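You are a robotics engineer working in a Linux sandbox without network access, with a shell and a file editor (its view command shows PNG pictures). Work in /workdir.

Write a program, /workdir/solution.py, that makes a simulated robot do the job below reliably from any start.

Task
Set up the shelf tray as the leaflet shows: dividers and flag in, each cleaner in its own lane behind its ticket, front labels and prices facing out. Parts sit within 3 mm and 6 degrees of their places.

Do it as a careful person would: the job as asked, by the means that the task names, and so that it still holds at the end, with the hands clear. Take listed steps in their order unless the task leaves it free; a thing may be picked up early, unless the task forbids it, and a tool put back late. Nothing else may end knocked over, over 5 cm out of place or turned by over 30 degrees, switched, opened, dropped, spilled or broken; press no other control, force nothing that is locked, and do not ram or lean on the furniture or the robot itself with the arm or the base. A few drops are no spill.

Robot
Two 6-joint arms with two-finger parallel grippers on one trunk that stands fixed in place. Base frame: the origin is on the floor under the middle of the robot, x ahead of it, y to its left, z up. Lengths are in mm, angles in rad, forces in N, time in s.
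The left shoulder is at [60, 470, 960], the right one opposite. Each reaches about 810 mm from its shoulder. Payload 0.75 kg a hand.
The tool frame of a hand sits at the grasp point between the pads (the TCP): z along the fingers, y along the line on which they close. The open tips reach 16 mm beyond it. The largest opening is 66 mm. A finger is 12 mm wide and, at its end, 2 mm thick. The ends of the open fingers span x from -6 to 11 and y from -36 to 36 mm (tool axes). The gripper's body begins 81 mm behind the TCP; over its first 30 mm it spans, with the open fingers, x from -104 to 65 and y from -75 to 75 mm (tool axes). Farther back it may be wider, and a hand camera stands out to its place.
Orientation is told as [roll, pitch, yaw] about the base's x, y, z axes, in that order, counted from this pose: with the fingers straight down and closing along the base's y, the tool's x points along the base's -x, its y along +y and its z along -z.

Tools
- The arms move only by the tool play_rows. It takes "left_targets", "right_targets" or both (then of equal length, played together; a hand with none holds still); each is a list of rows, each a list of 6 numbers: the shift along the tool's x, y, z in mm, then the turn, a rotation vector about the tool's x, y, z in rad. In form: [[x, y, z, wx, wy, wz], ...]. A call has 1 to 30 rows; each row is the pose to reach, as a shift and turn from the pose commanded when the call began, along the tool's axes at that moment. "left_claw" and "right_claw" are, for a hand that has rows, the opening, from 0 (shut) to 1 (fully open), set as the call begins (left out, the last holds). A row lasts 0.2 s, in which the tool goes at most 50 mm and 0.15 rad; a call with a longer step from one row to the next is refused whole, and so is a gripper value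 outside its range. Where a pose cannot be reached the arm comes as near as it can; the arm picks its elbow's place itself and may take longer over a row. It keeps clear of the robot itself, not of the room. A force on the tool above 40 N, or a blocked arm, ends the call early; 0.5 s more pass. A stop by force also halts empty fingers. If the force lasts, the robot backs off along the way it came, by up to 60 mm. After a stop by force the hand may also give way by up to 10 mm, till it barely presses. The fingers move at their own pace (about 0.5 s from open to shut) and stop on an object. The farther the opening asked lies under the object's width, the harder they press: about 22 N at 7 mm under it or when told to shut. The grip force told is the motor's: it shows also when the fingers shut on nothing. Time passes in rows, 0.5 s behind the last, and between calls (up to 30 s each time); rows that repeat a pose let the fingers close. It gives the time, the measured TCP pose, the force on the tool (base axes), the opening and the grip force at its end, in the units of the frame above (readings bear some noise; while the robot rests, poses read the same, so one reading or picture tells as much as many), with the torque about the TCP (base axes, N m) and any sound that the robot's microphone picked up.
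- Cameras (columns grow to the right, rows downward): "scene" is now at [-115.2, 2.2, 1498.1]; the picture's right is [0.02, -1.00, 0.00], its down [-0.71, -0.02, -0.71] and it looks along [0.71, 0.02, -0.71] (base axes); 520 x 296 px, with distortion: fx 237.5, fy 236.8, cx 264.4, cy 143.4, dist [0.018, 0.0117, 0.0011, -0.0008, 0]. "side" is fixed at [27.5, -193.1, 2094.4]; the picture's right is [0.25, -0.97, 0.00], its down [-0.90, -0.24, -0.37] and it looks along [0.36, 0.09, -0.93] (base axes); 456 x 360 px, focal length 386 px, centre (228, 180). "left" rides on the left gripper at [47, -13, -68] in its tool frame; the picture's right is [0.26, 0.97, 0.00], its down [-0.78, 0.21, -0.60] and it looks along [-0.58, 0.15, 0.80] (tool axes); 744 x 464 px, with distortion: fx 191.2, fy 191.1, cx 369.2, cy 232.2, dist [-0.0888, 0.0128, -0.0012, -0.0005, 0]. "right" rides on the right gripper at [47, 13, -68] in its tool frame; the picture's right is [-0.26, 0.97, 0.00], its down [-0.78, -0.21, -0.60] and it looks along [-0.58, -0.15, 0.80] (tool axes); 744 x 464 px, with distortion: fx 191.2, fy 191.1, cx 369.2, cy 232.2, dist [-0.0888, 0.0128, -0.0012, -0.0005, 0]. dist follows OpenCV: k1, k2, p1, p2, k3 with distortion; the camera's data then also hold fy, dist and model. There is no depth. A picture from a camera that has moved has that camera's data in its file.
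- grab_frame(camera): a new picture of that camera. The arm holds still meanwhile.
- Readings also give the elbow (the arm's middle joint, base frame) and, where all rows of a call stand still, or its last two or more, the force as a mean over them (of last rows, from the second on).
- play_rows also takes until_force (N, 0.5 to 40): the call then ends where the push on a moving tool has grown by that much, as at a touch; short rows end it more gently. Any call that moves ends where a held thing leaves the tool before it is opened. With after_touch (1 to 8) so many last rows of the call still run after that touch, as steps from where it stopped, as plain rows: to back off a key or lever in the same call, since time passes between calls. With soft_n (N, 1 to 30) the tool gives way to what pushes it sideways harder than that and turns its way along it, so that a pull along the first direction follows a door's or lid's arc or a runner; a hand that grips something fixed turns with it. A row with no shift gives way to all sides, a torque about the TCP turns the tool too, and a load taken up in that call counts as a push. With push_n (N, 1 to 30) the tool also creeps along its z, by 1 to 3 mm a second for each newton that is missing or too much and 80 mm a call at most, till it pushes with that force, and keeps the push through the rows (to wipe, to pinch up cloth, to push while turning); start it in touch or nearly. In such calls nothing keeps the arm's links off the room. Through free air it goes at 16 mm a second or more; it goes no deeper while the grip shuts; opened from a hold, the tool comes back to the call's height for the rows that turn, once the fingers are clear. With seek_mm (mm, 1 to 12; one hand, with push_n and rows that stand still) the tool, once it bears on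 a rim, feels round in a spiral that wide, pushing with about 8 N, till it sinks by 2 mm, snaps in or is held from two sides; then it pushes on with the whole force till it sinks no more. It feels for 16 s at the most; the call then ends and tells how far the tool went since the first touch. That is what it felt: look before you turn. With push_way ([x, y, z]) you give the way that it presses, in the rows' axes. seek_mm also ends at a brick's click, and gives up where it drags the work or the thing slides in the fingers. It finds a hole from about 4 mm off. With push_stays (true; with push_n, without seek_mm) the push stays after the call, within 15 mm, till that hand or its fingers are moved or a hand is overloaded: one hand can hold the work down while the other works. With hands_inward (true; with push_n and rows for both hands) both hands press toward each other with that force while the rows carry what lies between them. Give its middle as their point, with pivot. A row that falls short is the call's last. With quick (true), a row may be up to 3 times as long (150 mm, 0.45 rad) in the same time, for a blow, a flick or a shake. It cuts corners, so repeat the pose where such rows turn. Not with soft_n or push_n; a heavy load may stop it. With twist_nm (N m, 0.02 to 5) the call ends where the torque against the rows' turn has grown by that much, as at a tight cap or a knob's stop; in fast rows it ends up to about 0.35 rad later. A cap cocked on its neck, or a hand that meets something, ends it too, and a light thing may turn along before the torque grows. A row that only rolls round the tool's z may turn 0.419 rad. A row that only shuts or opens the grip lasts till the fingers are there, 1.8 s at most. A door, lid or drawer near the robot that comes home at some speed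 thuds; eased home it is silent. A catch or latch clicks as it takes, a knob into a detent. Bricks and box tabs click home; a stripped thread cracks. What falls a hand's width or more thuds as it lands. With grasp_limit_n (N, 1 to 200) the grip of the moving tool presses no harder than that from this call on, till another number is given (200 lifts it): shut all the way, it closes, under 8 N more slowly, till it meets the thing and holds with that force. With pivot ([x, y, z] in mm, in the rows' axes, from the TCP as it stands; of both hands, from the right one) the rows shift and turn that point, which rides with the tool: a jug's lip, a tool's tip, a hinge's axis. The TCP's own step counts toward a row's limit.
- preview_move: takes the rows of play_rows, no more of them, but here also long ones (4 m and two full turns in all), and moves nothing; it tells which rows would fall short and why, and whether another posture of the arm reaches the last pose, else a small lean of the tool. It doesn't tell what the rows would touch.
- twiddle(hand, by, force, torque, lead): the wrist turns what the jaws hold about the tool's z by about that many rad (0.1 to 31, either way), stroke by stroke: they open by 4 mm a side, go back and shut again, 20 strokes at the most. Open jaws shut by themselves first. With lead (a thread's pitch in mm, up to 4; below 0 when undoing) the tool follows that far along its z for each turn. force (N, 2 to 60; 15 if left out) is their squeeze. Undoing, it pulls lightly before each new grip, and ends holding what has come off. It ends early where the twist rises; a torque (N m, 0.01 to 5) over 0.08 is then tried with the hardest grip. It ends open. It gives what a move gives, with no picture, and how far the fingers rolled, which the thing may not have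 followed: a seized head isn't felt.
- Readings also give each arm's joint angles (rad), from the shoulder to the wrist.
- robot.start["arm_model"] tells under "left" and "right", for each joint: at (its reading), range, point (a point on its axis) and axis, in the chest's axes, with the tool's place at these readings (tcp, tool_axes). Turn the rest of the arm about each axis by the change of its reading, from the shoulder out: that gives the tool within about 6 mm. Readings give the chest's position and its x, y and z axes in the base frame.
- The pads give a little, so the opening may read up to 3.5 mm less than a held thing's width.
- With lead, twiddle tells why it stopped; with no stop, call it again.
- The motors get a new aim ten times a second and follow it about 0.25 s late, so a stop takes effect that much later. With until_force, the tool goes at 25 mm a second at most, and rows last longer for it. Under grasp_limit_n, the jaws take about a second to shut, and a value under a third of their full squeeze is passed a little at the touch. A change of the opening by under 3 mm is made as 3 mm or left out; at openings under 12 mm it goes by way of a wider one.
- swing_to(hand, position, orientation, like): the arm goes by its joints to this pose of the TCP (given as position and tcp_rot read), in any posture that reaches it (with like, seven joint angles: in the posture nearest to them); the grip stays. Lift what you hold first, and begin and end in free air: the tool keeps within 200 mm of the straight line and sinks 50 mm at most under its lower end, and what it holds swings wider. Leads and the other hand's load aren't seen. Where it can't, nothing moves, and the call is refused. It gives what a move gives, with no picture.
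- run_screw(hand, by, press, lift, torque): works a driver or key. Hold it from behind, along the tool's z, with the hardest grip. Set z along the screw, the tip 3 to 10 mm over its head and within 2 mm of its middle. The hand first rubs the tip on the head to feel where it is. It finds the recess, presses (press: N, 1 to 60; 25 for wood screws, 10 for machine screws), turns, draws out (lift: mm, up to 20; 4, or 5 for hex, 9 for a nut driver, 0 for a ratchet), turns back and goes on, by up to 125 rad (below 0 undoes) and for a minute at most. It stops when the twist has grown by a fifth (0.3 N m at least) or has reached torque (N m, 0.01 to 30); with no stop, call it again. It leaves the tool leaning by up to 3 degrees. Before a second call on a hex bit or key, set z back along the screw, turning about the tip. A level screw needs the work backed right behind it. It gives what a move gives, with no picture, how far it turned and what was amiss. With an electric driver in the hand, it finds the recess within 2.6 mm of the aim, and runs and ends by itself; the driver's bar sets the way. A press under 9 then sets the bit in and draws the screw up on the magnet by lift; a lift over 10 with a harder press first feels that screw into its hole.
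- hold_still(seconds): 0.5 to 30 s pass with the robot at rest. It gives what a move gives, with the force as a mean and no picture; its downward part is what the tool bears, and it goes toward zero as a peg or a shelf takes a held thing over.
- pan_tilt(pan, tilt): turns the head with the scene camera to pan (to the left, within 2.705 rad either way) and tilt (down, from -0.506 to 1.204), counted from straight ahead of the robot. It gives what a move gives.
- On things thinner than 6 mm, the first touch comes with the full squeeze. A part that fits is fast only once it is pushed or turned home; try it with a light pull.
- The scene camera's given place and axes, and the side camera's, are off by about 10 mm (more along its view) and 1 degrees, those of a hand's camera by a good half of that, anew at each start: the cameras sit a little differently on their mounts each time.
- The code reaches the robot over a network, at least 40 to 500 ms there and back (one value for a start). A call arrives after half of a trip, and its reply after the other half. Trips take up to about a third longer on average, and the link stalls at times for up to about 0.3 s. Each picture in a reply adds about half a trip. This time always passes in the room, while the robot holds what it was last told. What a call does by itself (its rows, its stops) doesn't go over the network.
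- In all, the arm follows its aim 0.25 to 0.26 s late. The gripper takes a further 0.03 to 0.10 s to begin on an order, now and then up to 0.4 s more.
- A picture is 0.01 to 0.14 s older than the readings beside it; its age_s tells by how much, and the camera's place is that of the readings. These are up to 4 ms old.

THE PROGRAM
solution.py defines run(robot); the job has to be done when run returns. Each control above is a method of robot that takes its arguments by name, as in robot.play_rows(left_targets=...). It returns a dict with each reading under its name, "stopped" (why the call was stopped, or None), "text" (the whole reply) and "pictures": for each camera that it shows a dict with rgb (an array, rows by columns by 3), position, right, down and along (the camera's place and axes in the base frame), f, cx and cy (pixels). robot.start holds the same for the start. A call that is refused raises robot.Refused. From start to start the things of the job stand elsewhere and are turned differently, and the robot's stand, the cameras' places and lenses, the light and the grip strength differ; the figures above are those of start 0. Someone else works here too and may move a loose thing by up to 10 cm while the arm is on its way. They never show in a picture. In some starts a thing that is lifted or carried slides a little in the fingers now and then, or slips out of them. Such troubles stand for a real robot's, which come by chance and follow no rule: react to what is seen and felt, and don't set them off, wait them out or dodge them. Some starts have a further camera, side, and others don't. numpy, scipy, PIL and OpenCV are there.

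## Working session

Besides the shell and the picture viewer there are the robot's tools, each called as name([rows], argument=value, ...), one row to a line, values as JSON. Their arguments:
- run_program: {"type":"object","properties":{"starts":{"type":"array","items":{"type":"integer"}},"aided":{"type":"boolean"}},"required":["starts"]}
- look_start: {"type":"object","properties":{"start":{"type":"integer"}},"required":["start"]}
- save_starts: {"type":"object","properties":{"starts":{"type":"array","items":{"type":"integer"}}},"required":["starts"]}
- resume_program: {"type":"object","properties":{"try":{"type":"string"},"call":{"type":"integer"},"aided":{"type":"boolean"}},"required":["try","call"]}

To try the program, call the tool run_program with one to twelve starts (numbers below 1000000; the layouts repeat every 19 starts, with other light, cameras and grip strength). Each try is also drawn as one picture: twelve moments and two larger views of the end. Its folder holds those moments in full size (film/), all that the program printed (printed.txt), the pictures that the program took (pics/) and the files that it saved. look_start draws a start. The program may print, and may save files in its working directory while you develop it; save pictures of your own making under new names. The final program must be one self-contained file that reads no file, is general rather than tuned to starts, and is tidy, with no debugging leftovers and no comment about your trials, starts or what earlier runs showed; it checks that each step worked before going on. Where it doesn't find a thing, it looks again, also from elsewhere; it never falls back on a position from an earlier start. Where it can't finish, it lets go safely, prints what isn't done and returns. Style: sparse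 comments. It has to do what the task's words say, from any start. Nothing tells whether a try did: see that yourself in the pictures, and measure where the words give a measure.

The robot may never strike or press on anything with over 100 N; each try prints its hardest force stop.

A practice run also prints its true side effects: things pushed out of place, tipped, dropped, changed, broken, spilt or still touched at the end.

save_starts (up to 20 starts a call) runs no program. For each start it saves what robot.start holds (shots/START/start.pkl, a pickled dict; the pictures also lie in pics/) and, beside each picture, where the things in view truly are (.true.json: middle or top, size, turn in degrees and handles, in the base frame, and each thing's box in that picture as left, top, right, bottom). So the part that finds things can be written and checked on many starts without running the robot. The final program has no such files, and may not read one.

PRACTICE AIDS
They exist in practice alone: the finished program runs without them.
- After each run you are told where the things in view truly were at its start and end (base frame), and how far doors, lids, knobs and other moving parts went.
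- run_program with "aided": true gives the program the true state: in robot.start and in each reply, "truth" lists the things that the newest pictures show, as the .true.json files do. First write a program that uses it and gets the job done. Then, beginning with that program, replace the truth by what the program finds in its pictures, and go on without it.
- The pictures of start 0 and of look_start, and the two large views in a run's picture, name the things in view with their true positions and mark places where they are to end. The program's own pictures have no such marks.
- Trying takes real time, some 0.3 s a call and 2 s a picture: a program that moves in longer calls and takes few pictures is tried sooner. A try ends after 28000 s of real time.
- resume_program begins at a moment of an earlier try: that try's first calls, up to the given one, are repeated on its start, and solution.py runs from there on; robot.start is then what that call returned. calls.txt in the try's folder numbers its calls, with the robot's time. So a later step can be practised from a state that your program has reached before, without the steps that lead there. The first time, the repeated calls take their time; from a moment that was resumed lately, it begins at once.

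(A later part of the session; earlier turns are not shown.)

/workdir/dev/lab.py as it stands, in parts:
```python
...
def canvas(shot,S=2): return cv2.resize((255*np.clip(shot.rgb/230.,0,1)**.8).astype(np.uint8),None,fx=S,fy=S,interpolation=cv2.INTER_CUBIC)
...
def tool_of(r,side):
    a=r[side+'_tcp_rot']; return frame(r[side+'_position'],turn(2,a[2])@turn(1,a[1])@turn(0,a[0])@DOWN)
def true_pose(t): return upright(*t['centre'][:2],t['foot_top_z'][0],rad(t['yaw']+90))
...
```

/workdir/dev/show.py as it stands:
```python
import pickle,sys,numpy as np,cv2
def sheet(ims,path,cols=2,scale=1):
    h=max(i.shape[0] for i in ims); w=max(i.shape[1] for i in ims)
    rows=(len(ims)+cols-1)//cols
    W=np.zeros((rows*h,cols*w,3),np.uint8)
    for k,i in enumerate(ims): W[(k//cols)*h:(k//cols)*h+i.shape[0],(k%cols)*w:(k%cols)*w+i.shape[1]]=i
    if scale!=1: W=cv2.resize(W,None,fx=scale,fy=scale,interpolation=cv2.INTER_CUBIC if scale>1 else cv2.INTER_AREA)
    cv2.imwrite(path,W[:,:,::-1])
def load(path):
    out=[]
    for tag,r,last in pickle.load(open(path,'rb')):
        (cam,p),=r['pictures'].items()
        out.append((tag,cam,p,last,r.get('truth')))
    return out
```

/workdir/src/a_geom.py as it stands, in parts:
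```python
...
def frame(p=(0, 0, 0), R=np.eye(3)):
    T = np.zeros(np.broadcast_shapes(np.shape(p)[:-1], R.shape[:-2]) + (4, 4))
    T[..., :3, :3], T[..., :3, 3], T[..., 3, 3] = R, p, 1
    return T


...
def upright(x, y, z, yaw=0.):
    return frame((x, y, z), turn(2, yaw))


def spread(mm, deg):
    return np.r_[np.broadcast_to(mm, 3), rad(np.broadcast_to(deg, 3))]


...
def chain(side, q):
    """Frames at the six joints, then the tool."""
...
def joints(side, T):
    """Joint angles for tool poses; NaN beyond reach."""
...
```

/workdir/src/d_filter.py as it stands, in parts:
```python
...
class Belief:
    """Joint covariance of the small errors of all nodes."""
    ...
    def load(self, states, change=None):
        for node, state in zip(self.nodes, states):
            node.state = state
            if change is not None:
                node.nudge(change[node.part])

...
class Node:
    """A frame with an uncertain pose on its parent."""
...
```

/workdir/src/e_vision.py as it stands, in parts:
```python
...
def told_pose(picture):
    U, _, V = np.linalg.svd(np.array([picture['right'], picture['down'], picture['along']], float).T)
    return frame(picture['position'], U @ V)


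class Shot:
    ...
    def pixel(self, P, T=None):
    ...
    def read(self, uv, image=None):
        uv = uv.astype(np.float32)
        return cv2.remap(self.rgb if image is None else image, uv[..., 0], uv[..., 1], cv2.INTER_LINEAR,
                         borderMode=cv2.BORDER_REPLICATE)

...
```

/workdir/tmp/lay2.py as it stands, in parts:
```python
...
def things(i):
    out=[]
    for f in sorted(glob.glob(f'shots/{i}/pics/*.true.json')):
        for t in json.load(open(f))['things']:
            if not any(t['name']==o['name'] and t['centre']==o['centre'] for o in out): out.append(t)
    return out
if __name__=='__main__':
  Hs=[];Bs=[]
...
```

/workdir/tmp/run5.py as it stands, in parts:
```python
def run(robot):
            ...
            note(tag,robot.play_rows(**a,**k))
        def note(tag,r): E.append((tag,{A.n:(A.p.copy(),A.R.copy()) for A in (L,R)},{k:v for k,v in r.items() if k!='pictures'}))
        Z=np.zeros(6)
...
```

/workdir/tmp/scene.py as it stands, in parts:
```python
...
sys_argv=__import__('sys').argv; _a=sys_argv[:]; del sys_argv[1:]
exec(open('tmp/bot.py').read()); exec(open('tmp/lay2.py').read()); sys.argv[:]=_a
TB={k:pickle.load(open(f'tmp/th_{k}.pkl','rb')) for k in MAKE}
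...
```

View /workdir/tmp/a.png

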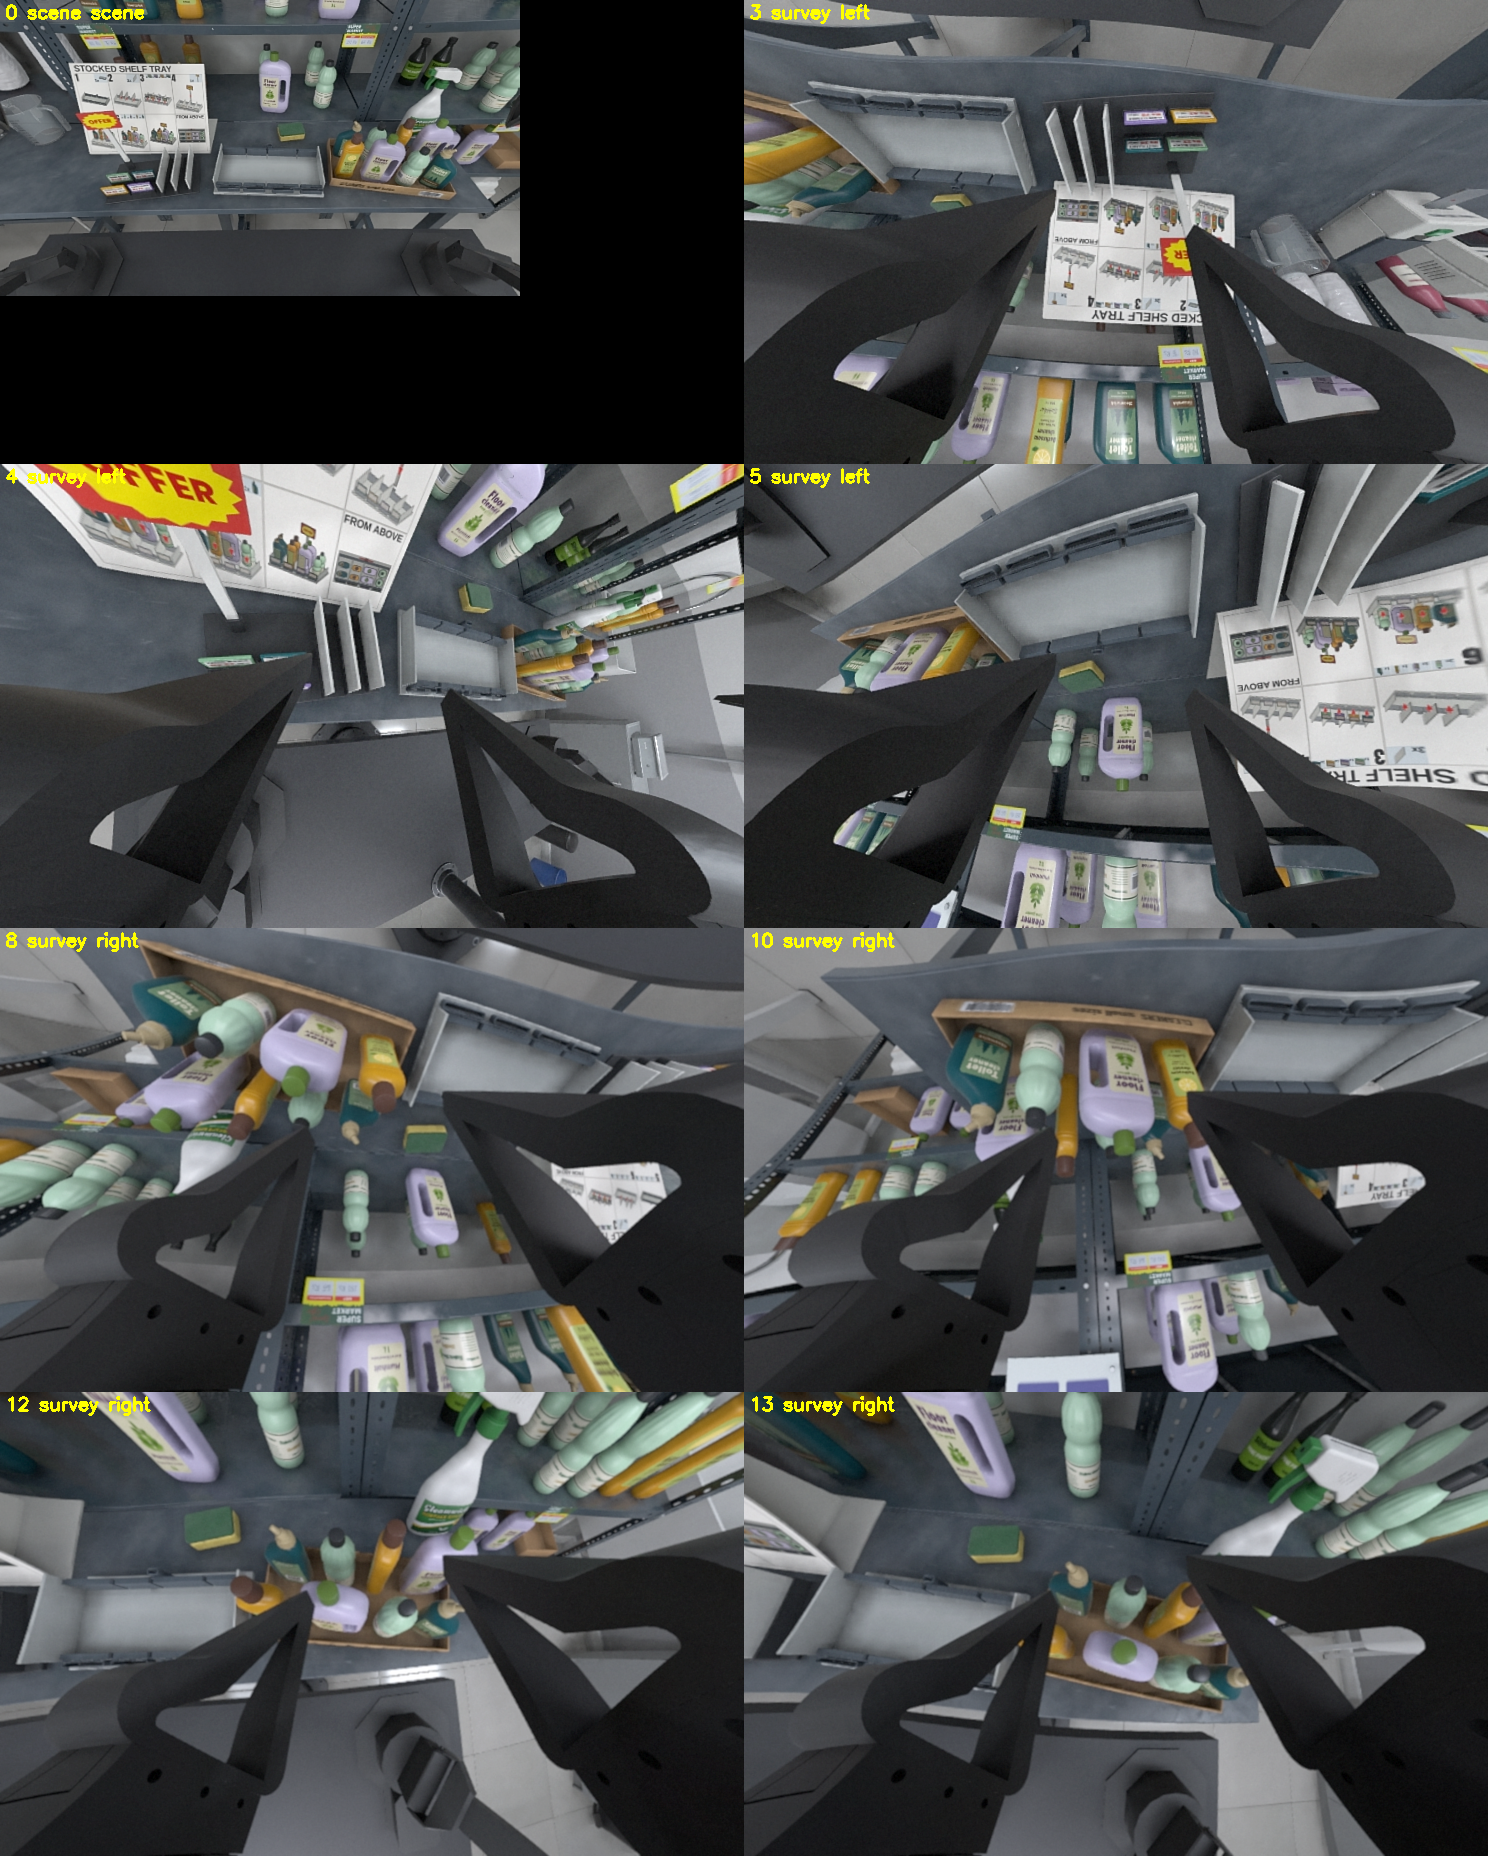

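View /workdir/tmp/b.png

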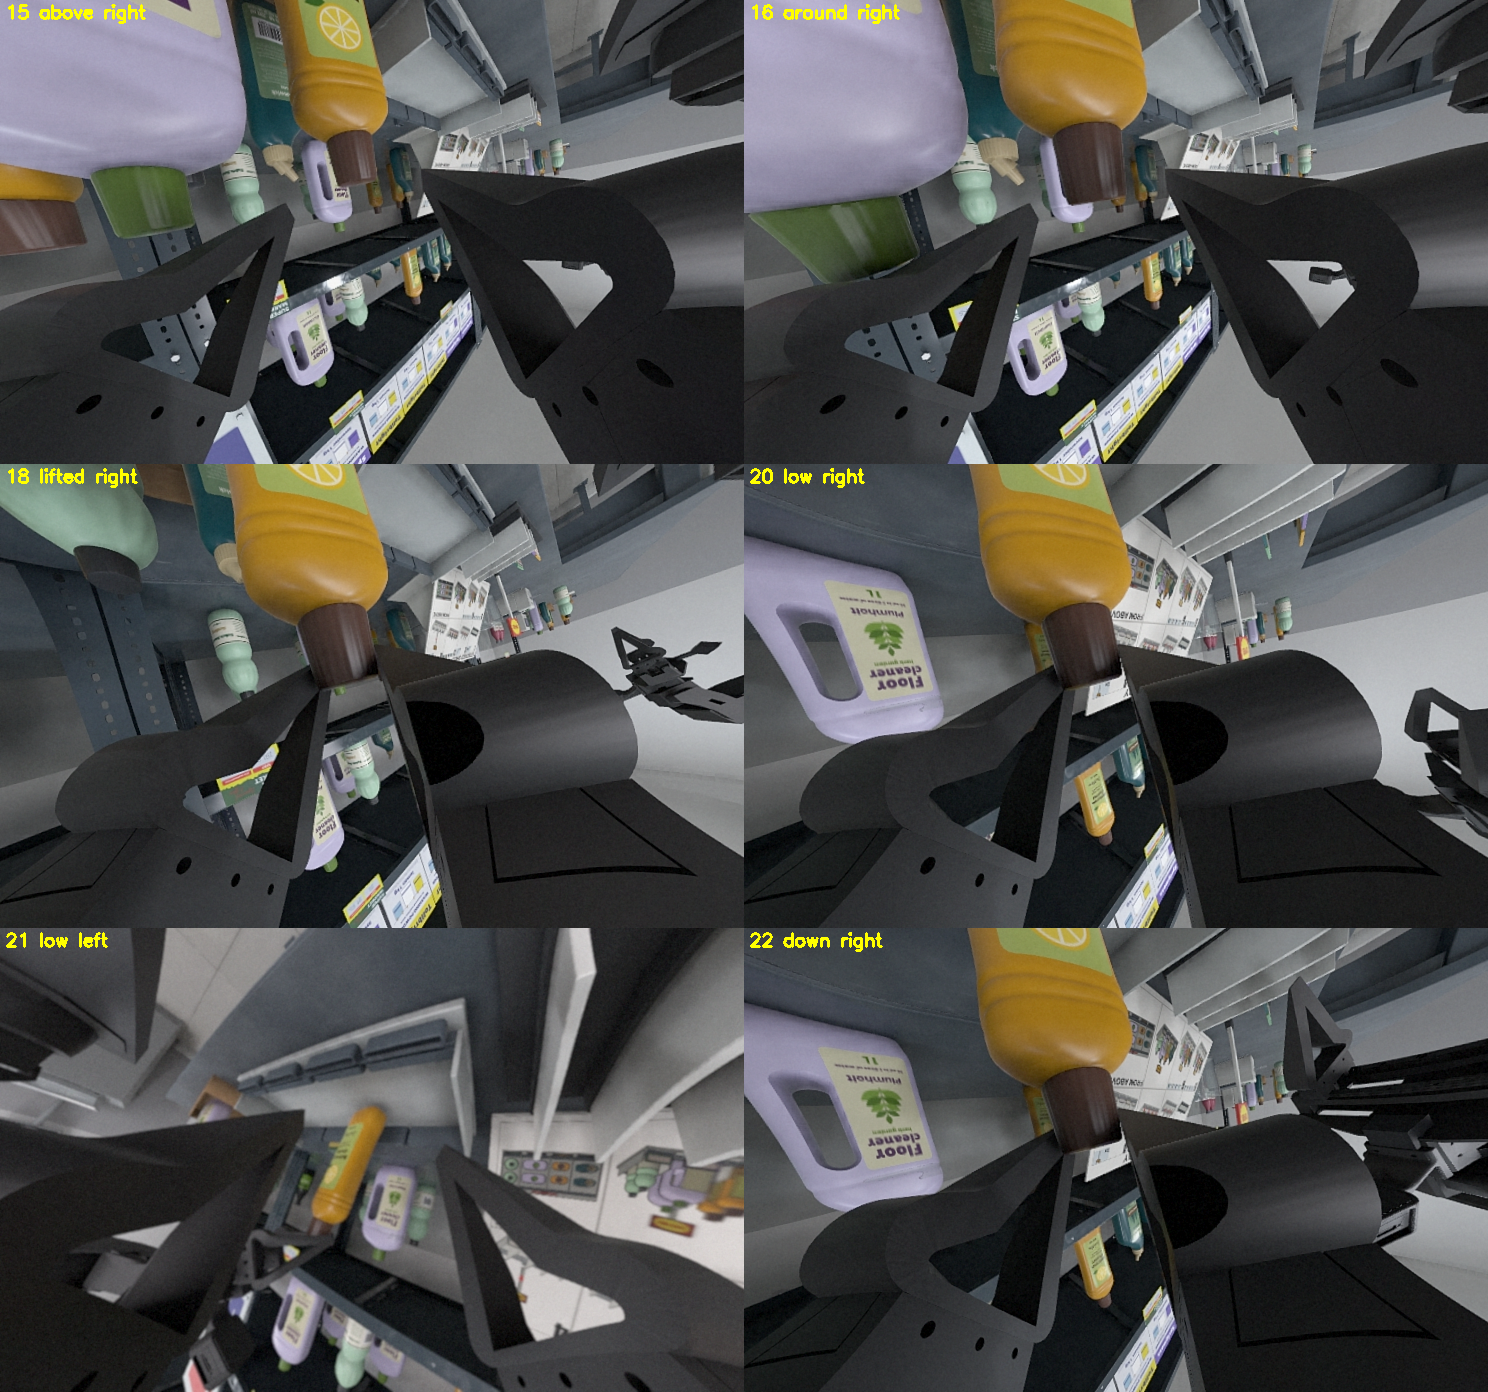

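View /workdir/runs/007_start12/film.png

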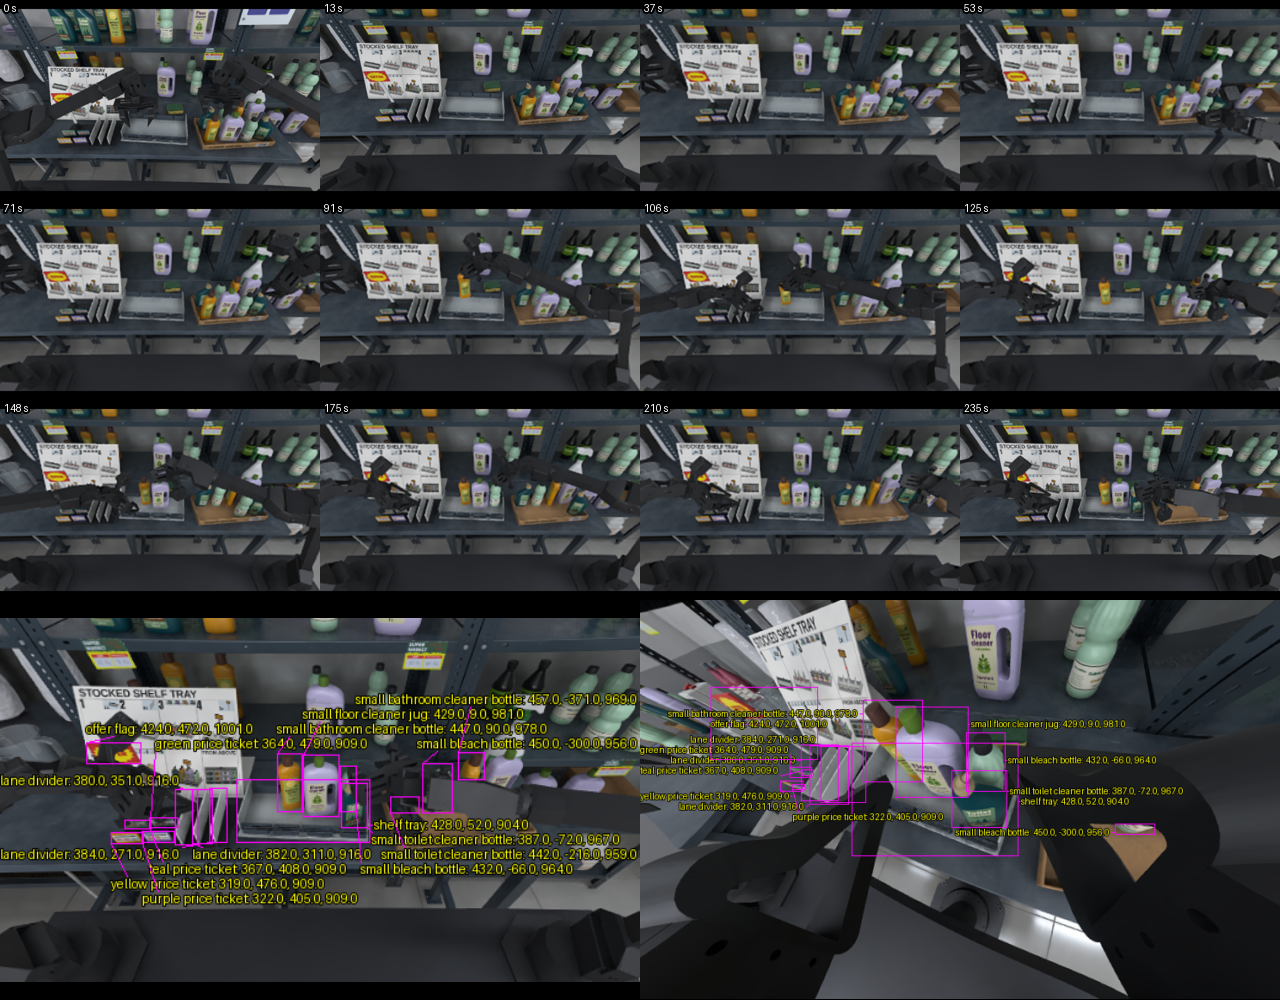

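```bash
cd /workdir && df -h . | tail -1 && du -sh runs && cat > tmp/stiff.py <<'E'
exec(open('dev/lab.py').read())
for run in ('007_start12','006_start15'):
    C=pickle.load(open(f'runs/{run}/calls.pkl','rb'))
    for side in ('left','right'):
        X=[];Y=[]
        for tag,n,a,p,R,r in C:
            if n!=side or r['stopped']: 
                if n==side: print('stop',tag,r['stopped'],r[side+'_wrist_force'],np.array(r[side+'_position'])-p); break
                continue
            T=tool_of(r,side); q=joints(side,T); qc=joints(side,frame(p,R)); F=chain(side,q)
            f=np.array(r[side+'_wrist_force']); m=np.array(r[side+'_moment'])
            tau=[F[k][:3,AXES[k]]@(m+np.cross((T[:3,3]-F[k][:3,3])/1000,f)) for k in range(6)]
            X.append(qc-q);Y.append(tau)
        X=np.array(X);Y=np.array(Y)
        if len(X)>5: print(run,side,len(X),[ (round(np.polyfit(X[:,k],Y[:,k],1)[0],1),round(np.corrcoef(X[:,k],Y[:,k])[0,1],2)) for k in range(6)], 'tau range',np.ptp(Y,axis=0))
E
OMP_NUM_THREADS=1 python3 tmp/stiff.py; grep -n -A3 -B1 -E " down | seek| push" runs/007_start12/printed.txt | cut -c1-260 | head -40;  grep -n -E "down|seek|push|touch" runs/006_start15/printed.txt | cut -c1-300 | head -20
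```

```text
/dev/vda        252G  2.2G   80G   3% /
599M	runs
007_start12 left 17 [(np.float64(0.5), np.float64(0.03)), (np.float64(1.4), np.float64(0.02)), (np.float64(-117.6), np.float64(-0.74)), (np.float64(1.5), np.float64(0.21)), (np.float64(11.4), np.float64(0.14)), (np.float64(-0.5), np.float64(-0.2))] tau range [0.77 2.2  4.14 0.29 2.85 0.12]
stop down stopped in row 8 (right hand): the force on the tool changed by as much as was asked; the commanded pose now lies on the row's line, as far along as the tool got [-1.7, -2.1, -0.7] [ 0.24  0.96 18.1 ]
007_start12 right 24 [(np.float64(3.8), np.float64(0.21)), (np.float64(-166.1), np.float64(-0.9)), (np.float64(-185.5), np.float64(-0.87)), (np.float64(-10.7), np.float64(-0.35)), (np.float64(-15.0), np.float64(-0.15)), (np.float64(-10.4), np.float64(-0.94))] tau range [ 0.79 14.89 14.78  1.63  4.22  1.61]
stop down stopped in row 7 (left hand): the force on the tool changed by as much as was asked; the commanded pose now lies on the row's line, as far along as the tool got [-2.2, 2.1, -1.9] [-2.28  1.25 42.3 ]
006_start15 left 72 [(np.float64(-39.0), np.float64(-0.3)), (np.float64(-46.1), np.float64(-0.53)), (np.float64(-137.2), np.float64(-0.6)), (np.float64(-9.6), np.float64(-0.31)), (np.float64(-11.9), np.float64(-0.07)), (np.float64(0.4), np.float64(0.04))] tau range [2.12 3.57 5.52 0.91 3.54 0.21]
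56-  pic 21 low [('small bathroom cleaner bottle', [438.0, 86.0, 986.0], -74.0, 6), ('small bathroom cleaner bottle', [457.0, -371.0, 969.0], -5.0, 0)]
57:35 down right t 102.5 at [ 439.8   82.4 1060.1] cmd [ 439.6   81.4 1042. ] F [-1.7, -2.1, -0.7] gap 22.6 33.7 stopped in row 8 (right hand): the force on the tool changed by as much as was asked; the commanded pose now lies on the row's line, as far along a
58-time_s: 102.5
59-left_position: [322.9, 199.9, 1008.5]
60-left_tcp_rot: [-0.005, -0.7, -0.871]
--
79-stopped in row 8 (right hand): the force on the tool changed by as much as was asked; the commanded pose now lies on the row's line, as far along as the tool got
80:  pic 22 down [('small bathroom cleaner bottle', [439.0, 86.0, 978.0], -73.0, 6), ('small bathroom cleaner bottle', [457.0, -371.0, 969.0], -5.0, 0)]
81:  pic 23 down [('small bathroom cleaner bottle', [439.0, 86.0, 978.0], -73.0, 6), ('small bathroom cleaner bottle', [457.0, -371.0, 969.0], -5.0, 0)]
82-36 claw right t 105.8 at [ 440.3   80.9 1059.3] cmd [ 439.8   82.4 1060.1] F [-4.2, -7.2, -2.6] gap 66.0 0.1 None [("right joints allow a turn about the tool's z of", [2.967, -2.967])]
83-  pic 24 open [('small bathroom cleaner bottle', [453.0, 92.0, 978.0], -73.0, 4), ('small bathroom cleaner bottle', [457.0, -371.0, 969.0], -5.0, 0)]
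84-37  right t 107.6 at [ 419.2   48.7 1086.6] cmd [ 415.    46.9 1095.1] F [6.1, 8.0, 0.3] gap 66.0 0.1 None [("right joints allow a turn about the tool's z of", [2.967, -2.967])]
--
106-  pic 32 low [('small floor cleaner jug', [430.0, 11.0, 992.0], -82.0, 1)]
107:52 down right t 141.4 at [ 433.9    7.7 1072.7] cmd [ 435.6    6.5 1049. ] F [-2.4, -2.4, -5.1] gap 21.4 33.3 stopped in row 3 (right hand): the force on the tool changed by as much as was asked; the commanded pose now lies on the row's line, as far along 
108-time_s: 141.4
109-left_position: [318.9, 126.9, 1009.8]
110-left_tcp_rot: [0.004, -0.7, -0.876]
--
129-stopped in row 3 (right hand): the force on the tool changed by as much as was asked; the commanded pose now lies on the row's line, as far along as the tool got
130:  pic 33 down [('small floor cleaner jug', [429.0, 11.0, 989.0], -82.0, 1)]
131:  pic 34 down [('small floor cleaner jug', [429.0, 11.0, 989.0], -82.0, 1)]
132-53 claw right t 145.7 at [ 433.3    7.  1070.8] cmd [ 433.9    7.7 1072.7] F [1.8, 3.4, 2.3] gap 65.7 0.0 None [("right joints allow a turn about the tool's z of", [5.411, -0.524])]
133-  pic 35 open [('small floor cleaner jug', [429.0, 9.0, 981.0], -83.0, 0)]
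134-54  right t 147.5 at [ 403.8   -4.7 1114.3] cmd [ 401.9   -7.2 1118.1] F [4.6, 9.0, 1.7] gap 65.7 0.1 None [("right joints allow a turn about the tool's z of", [5.411, -0.524])]
--
155-  pic 43 low [('small bleach bottle', [428.0, -69.0, 973.0], 2.0, 0), ('small bleach bottle', [450.0, -300.0, 956.0], -125.0, 0)]
156:68 down right t 182.5 at [ 433.6  -71.9 1035.9] cmd [ 431.4  -73.4 1016. ] F [-0.6, -1.2, 0.4] gap 21.1 31.0 stopped in row 6 (right hand): the force on the tool changed by as much as was asked; the commanded pose now lies on the row's line, as far along a
157-time_s: 182.5
158-left_position: [314.5, 48.7, 1010.7]
159-left_tcp_rot: [0.003, -0.698, -0.875]
--
178-stopped in row 6 (right hand): the force on the tool changed by as much as was asked; the commanded pose now lies on the row's line, as far along as the tool got
179:  pic 44 down [('small bleach bottle', [429.0, -67.0, 964.0], 2.0, 0), ('small bleach bottle', [450.0, -300.0, 956.0], -125.0, 0)]
180:  pic 45 down [('small bleach bottle', [429.0, -67.0, 964.0], 2.0, 0), ('small bleach bottle', [450.0, -300.0, 956.0], -125.0, 0)]
181-69 claw right t 185.5 at [ 431.9  -74.  1034.5] cmd [ 433.6  -71.9 1035.9] F [-3.0, -3.2, -2.9] gap 65.7 0.0 None [("right joints allow a turn about the tool's z of", [2.967, -2.967])]
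182-  pic 46 open [('small bleach bottle', [429.0, -68.0, 964.0], 2.0, 0), ('small bleach bottle', [450.0, -300.0, 956.0], -125.0, 0)]
183-70  right t 187.4 at [ 412.4  -95.6 1076.6] cmd [ 413.3  -92.2 1086.9] F [0.0, -0.3, -4.2] gap 65.7 0.1 None [("right joints allow a turn about the tool's z of", [2.967, -2.967])]
--
206-  pic 54 low [('small toilet cleaner bottle', [385.0, -76.0, 979.0], -64.0, 2), ('small toilet cleaner bottle', [442.0, -216.0, 959.0], 87.0, 0)]
97:75 down left t 107.5 at [452.5 130.1 977.3] cmd [454.8 128.8 935. ] F [-2.2, 2.1, -1.9] gap 2.7 32.5 stopped in row 7 (left hand): the force on the tool changed by as much as was asked; the commanded pose now lies on the row's line, as far along as the tool got [("left joints allow a turn about t
120:  pic 22 touch [('lane divider', [436.0, 370.0, 916.0], -93.0, 0), ('lane divider', [435.0, 330.0, 917.0], -93.0, 0), ('lane divider', [472.0, 141.0, 950.0], -92.0, 3)]
121:  pic 23 touch [('lane divider', [436.0, 370.0, 916.0], -93.0, 0), ('lane divider', [435.0, 330.0, 917.0], -93.0, 0), ('lane divider', [472.0, 141.0, 950.0], -92.0, 3)]
123:77 seek left t 113.4 at [452.8 124.9 969.5] cmd [452.5 130.1 977.3] F [2.8, -4.1, 4.5] gap 2.7 33.4 stopped in row 5 (left hand): it sank and bears again, or is held from two sides; the commanded pose is now the measured one [("left joints allow a turn about the tool's z of", [4.014, -1.92]), ('
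144:the left tool went since the first touch: [0.2, -3.1, -5.8]
149:  pic 24 seek [('lane divider', [436.0, 370.0, 916.0], -93.0, 0), ('lane divider', [435.0, 330.0, 917.0], -93.0, 0), ('lane divider', [474.0, 136.0, 944.0], -92.0, 7)]
150:  pic 25 seek [('lane divider', [436.0, 370.0, 916.0], -93.0, 0), ('lane divider', [435.0, 330.0, 917.0], -93.0, 0), ('lane divider', [474.0, 136.0, 944.0], -92.0, 7)]
174:92 down left t 144.8 at [396.6 172.7 949.9] cmd [395.9 172.9 922. ] F [-1.2, 0.7, -2.0] gap 2.7 33.0 stopped in row 7 (left hand): the force on the tool changed by as much as was asked; the commanded pose now lies on the row's line, as far along as the tool got [("left joints allow a turn about 
197:  pic 35 touch [('teal price ticket', [398.0, 195.0, 930.0], -95.0, 3)]
198:  pic 36 touch [('teal price ticket', [398.0, 195.0, 930.0], -95.0, 3)]
200:94 seek left t 161.0 at [399.  166.3 939.8] cmd [396.6 172.7 949.9] F [1.9, -1.5, 4.2] gap 2.7 33.6 stopped in row 5 (left hand): it sank and bears again, or is held from two sides; the commanded pose is now the measured one [("left joints allow a turn about the tool's z of", [1.92, -4.014]), ('
221:the left tool went since the first touch: [1.4, -7.2, -8.8]
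226:  pic 37 seek [('teal price ticket', [400.0, 190.0, 926.0], -94.0, 19)]
227:  pic 38 seek [('teal price ticket', [400.0, 190.0, 926.0], -94.0, 19)]
```

```bash
cd /workdir && cat > tmp/keep.py <<'E'
exec(open('dev/lab.py').read()); exec(open('tmp/lay2.py').read().split("if __name__")[0].split('\n',1)[1])
def truths(k):
    T=things(k); get=lambda n:[t for t in T if n in t['name']]
    f=get('flag')[0]
    return true_pose(get('tray')[0]),upright(*f['centre'][:2],876,rad(f['yaw']+90)),true_pose(min(get('jug'),key=lambda t:t['centre'][0]))@frame((0,0,-4))@upright(46.2,-32.1,0,rad(5))
if __name__=='__main__':
  ims=[]
  for k in range(19):
    s=pickle.load(open(f'shots/{k}/start.pkl','rb')); p=s['pictures']['scene']; b=Belief(); sh=Shot(p,Node(b,None,told_pose(p),spread(0,0)),[])
    tr,ho,ca=truths(k); im=canvas(sh,2)
    def line(T,P,col): cv2.polylines(im,[((sh.pixel(put(T,P))+.5)*2).astype(np.int32)],False,col,1,cv2.LINE_AA)
    line(ho,[(60,-220,0),(60,80,0),(120,80,250),(120,-220,250),(60,-220,0)],(255,0,0))
    line(ca,[(150,-100,0),(150,-100,270)],(255,255,0)); line(tr,[(160,-170,0),(160,170,0)],(0,255,255)); line(tr,[(-150,-370,0),(-150,370,0)],(0,255,255))
    c=im[0:440,100:1040].copy(); cv2.putText(c,str(k),(5,25),0,1,(255,255,0),2); ims.append(c)
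  sheet(ims[:12],'tmp/a.png',3,.65)
E
OMP_NUM_THREADS=1 python3 tmp/keep.py
```

```text
(no output)
```

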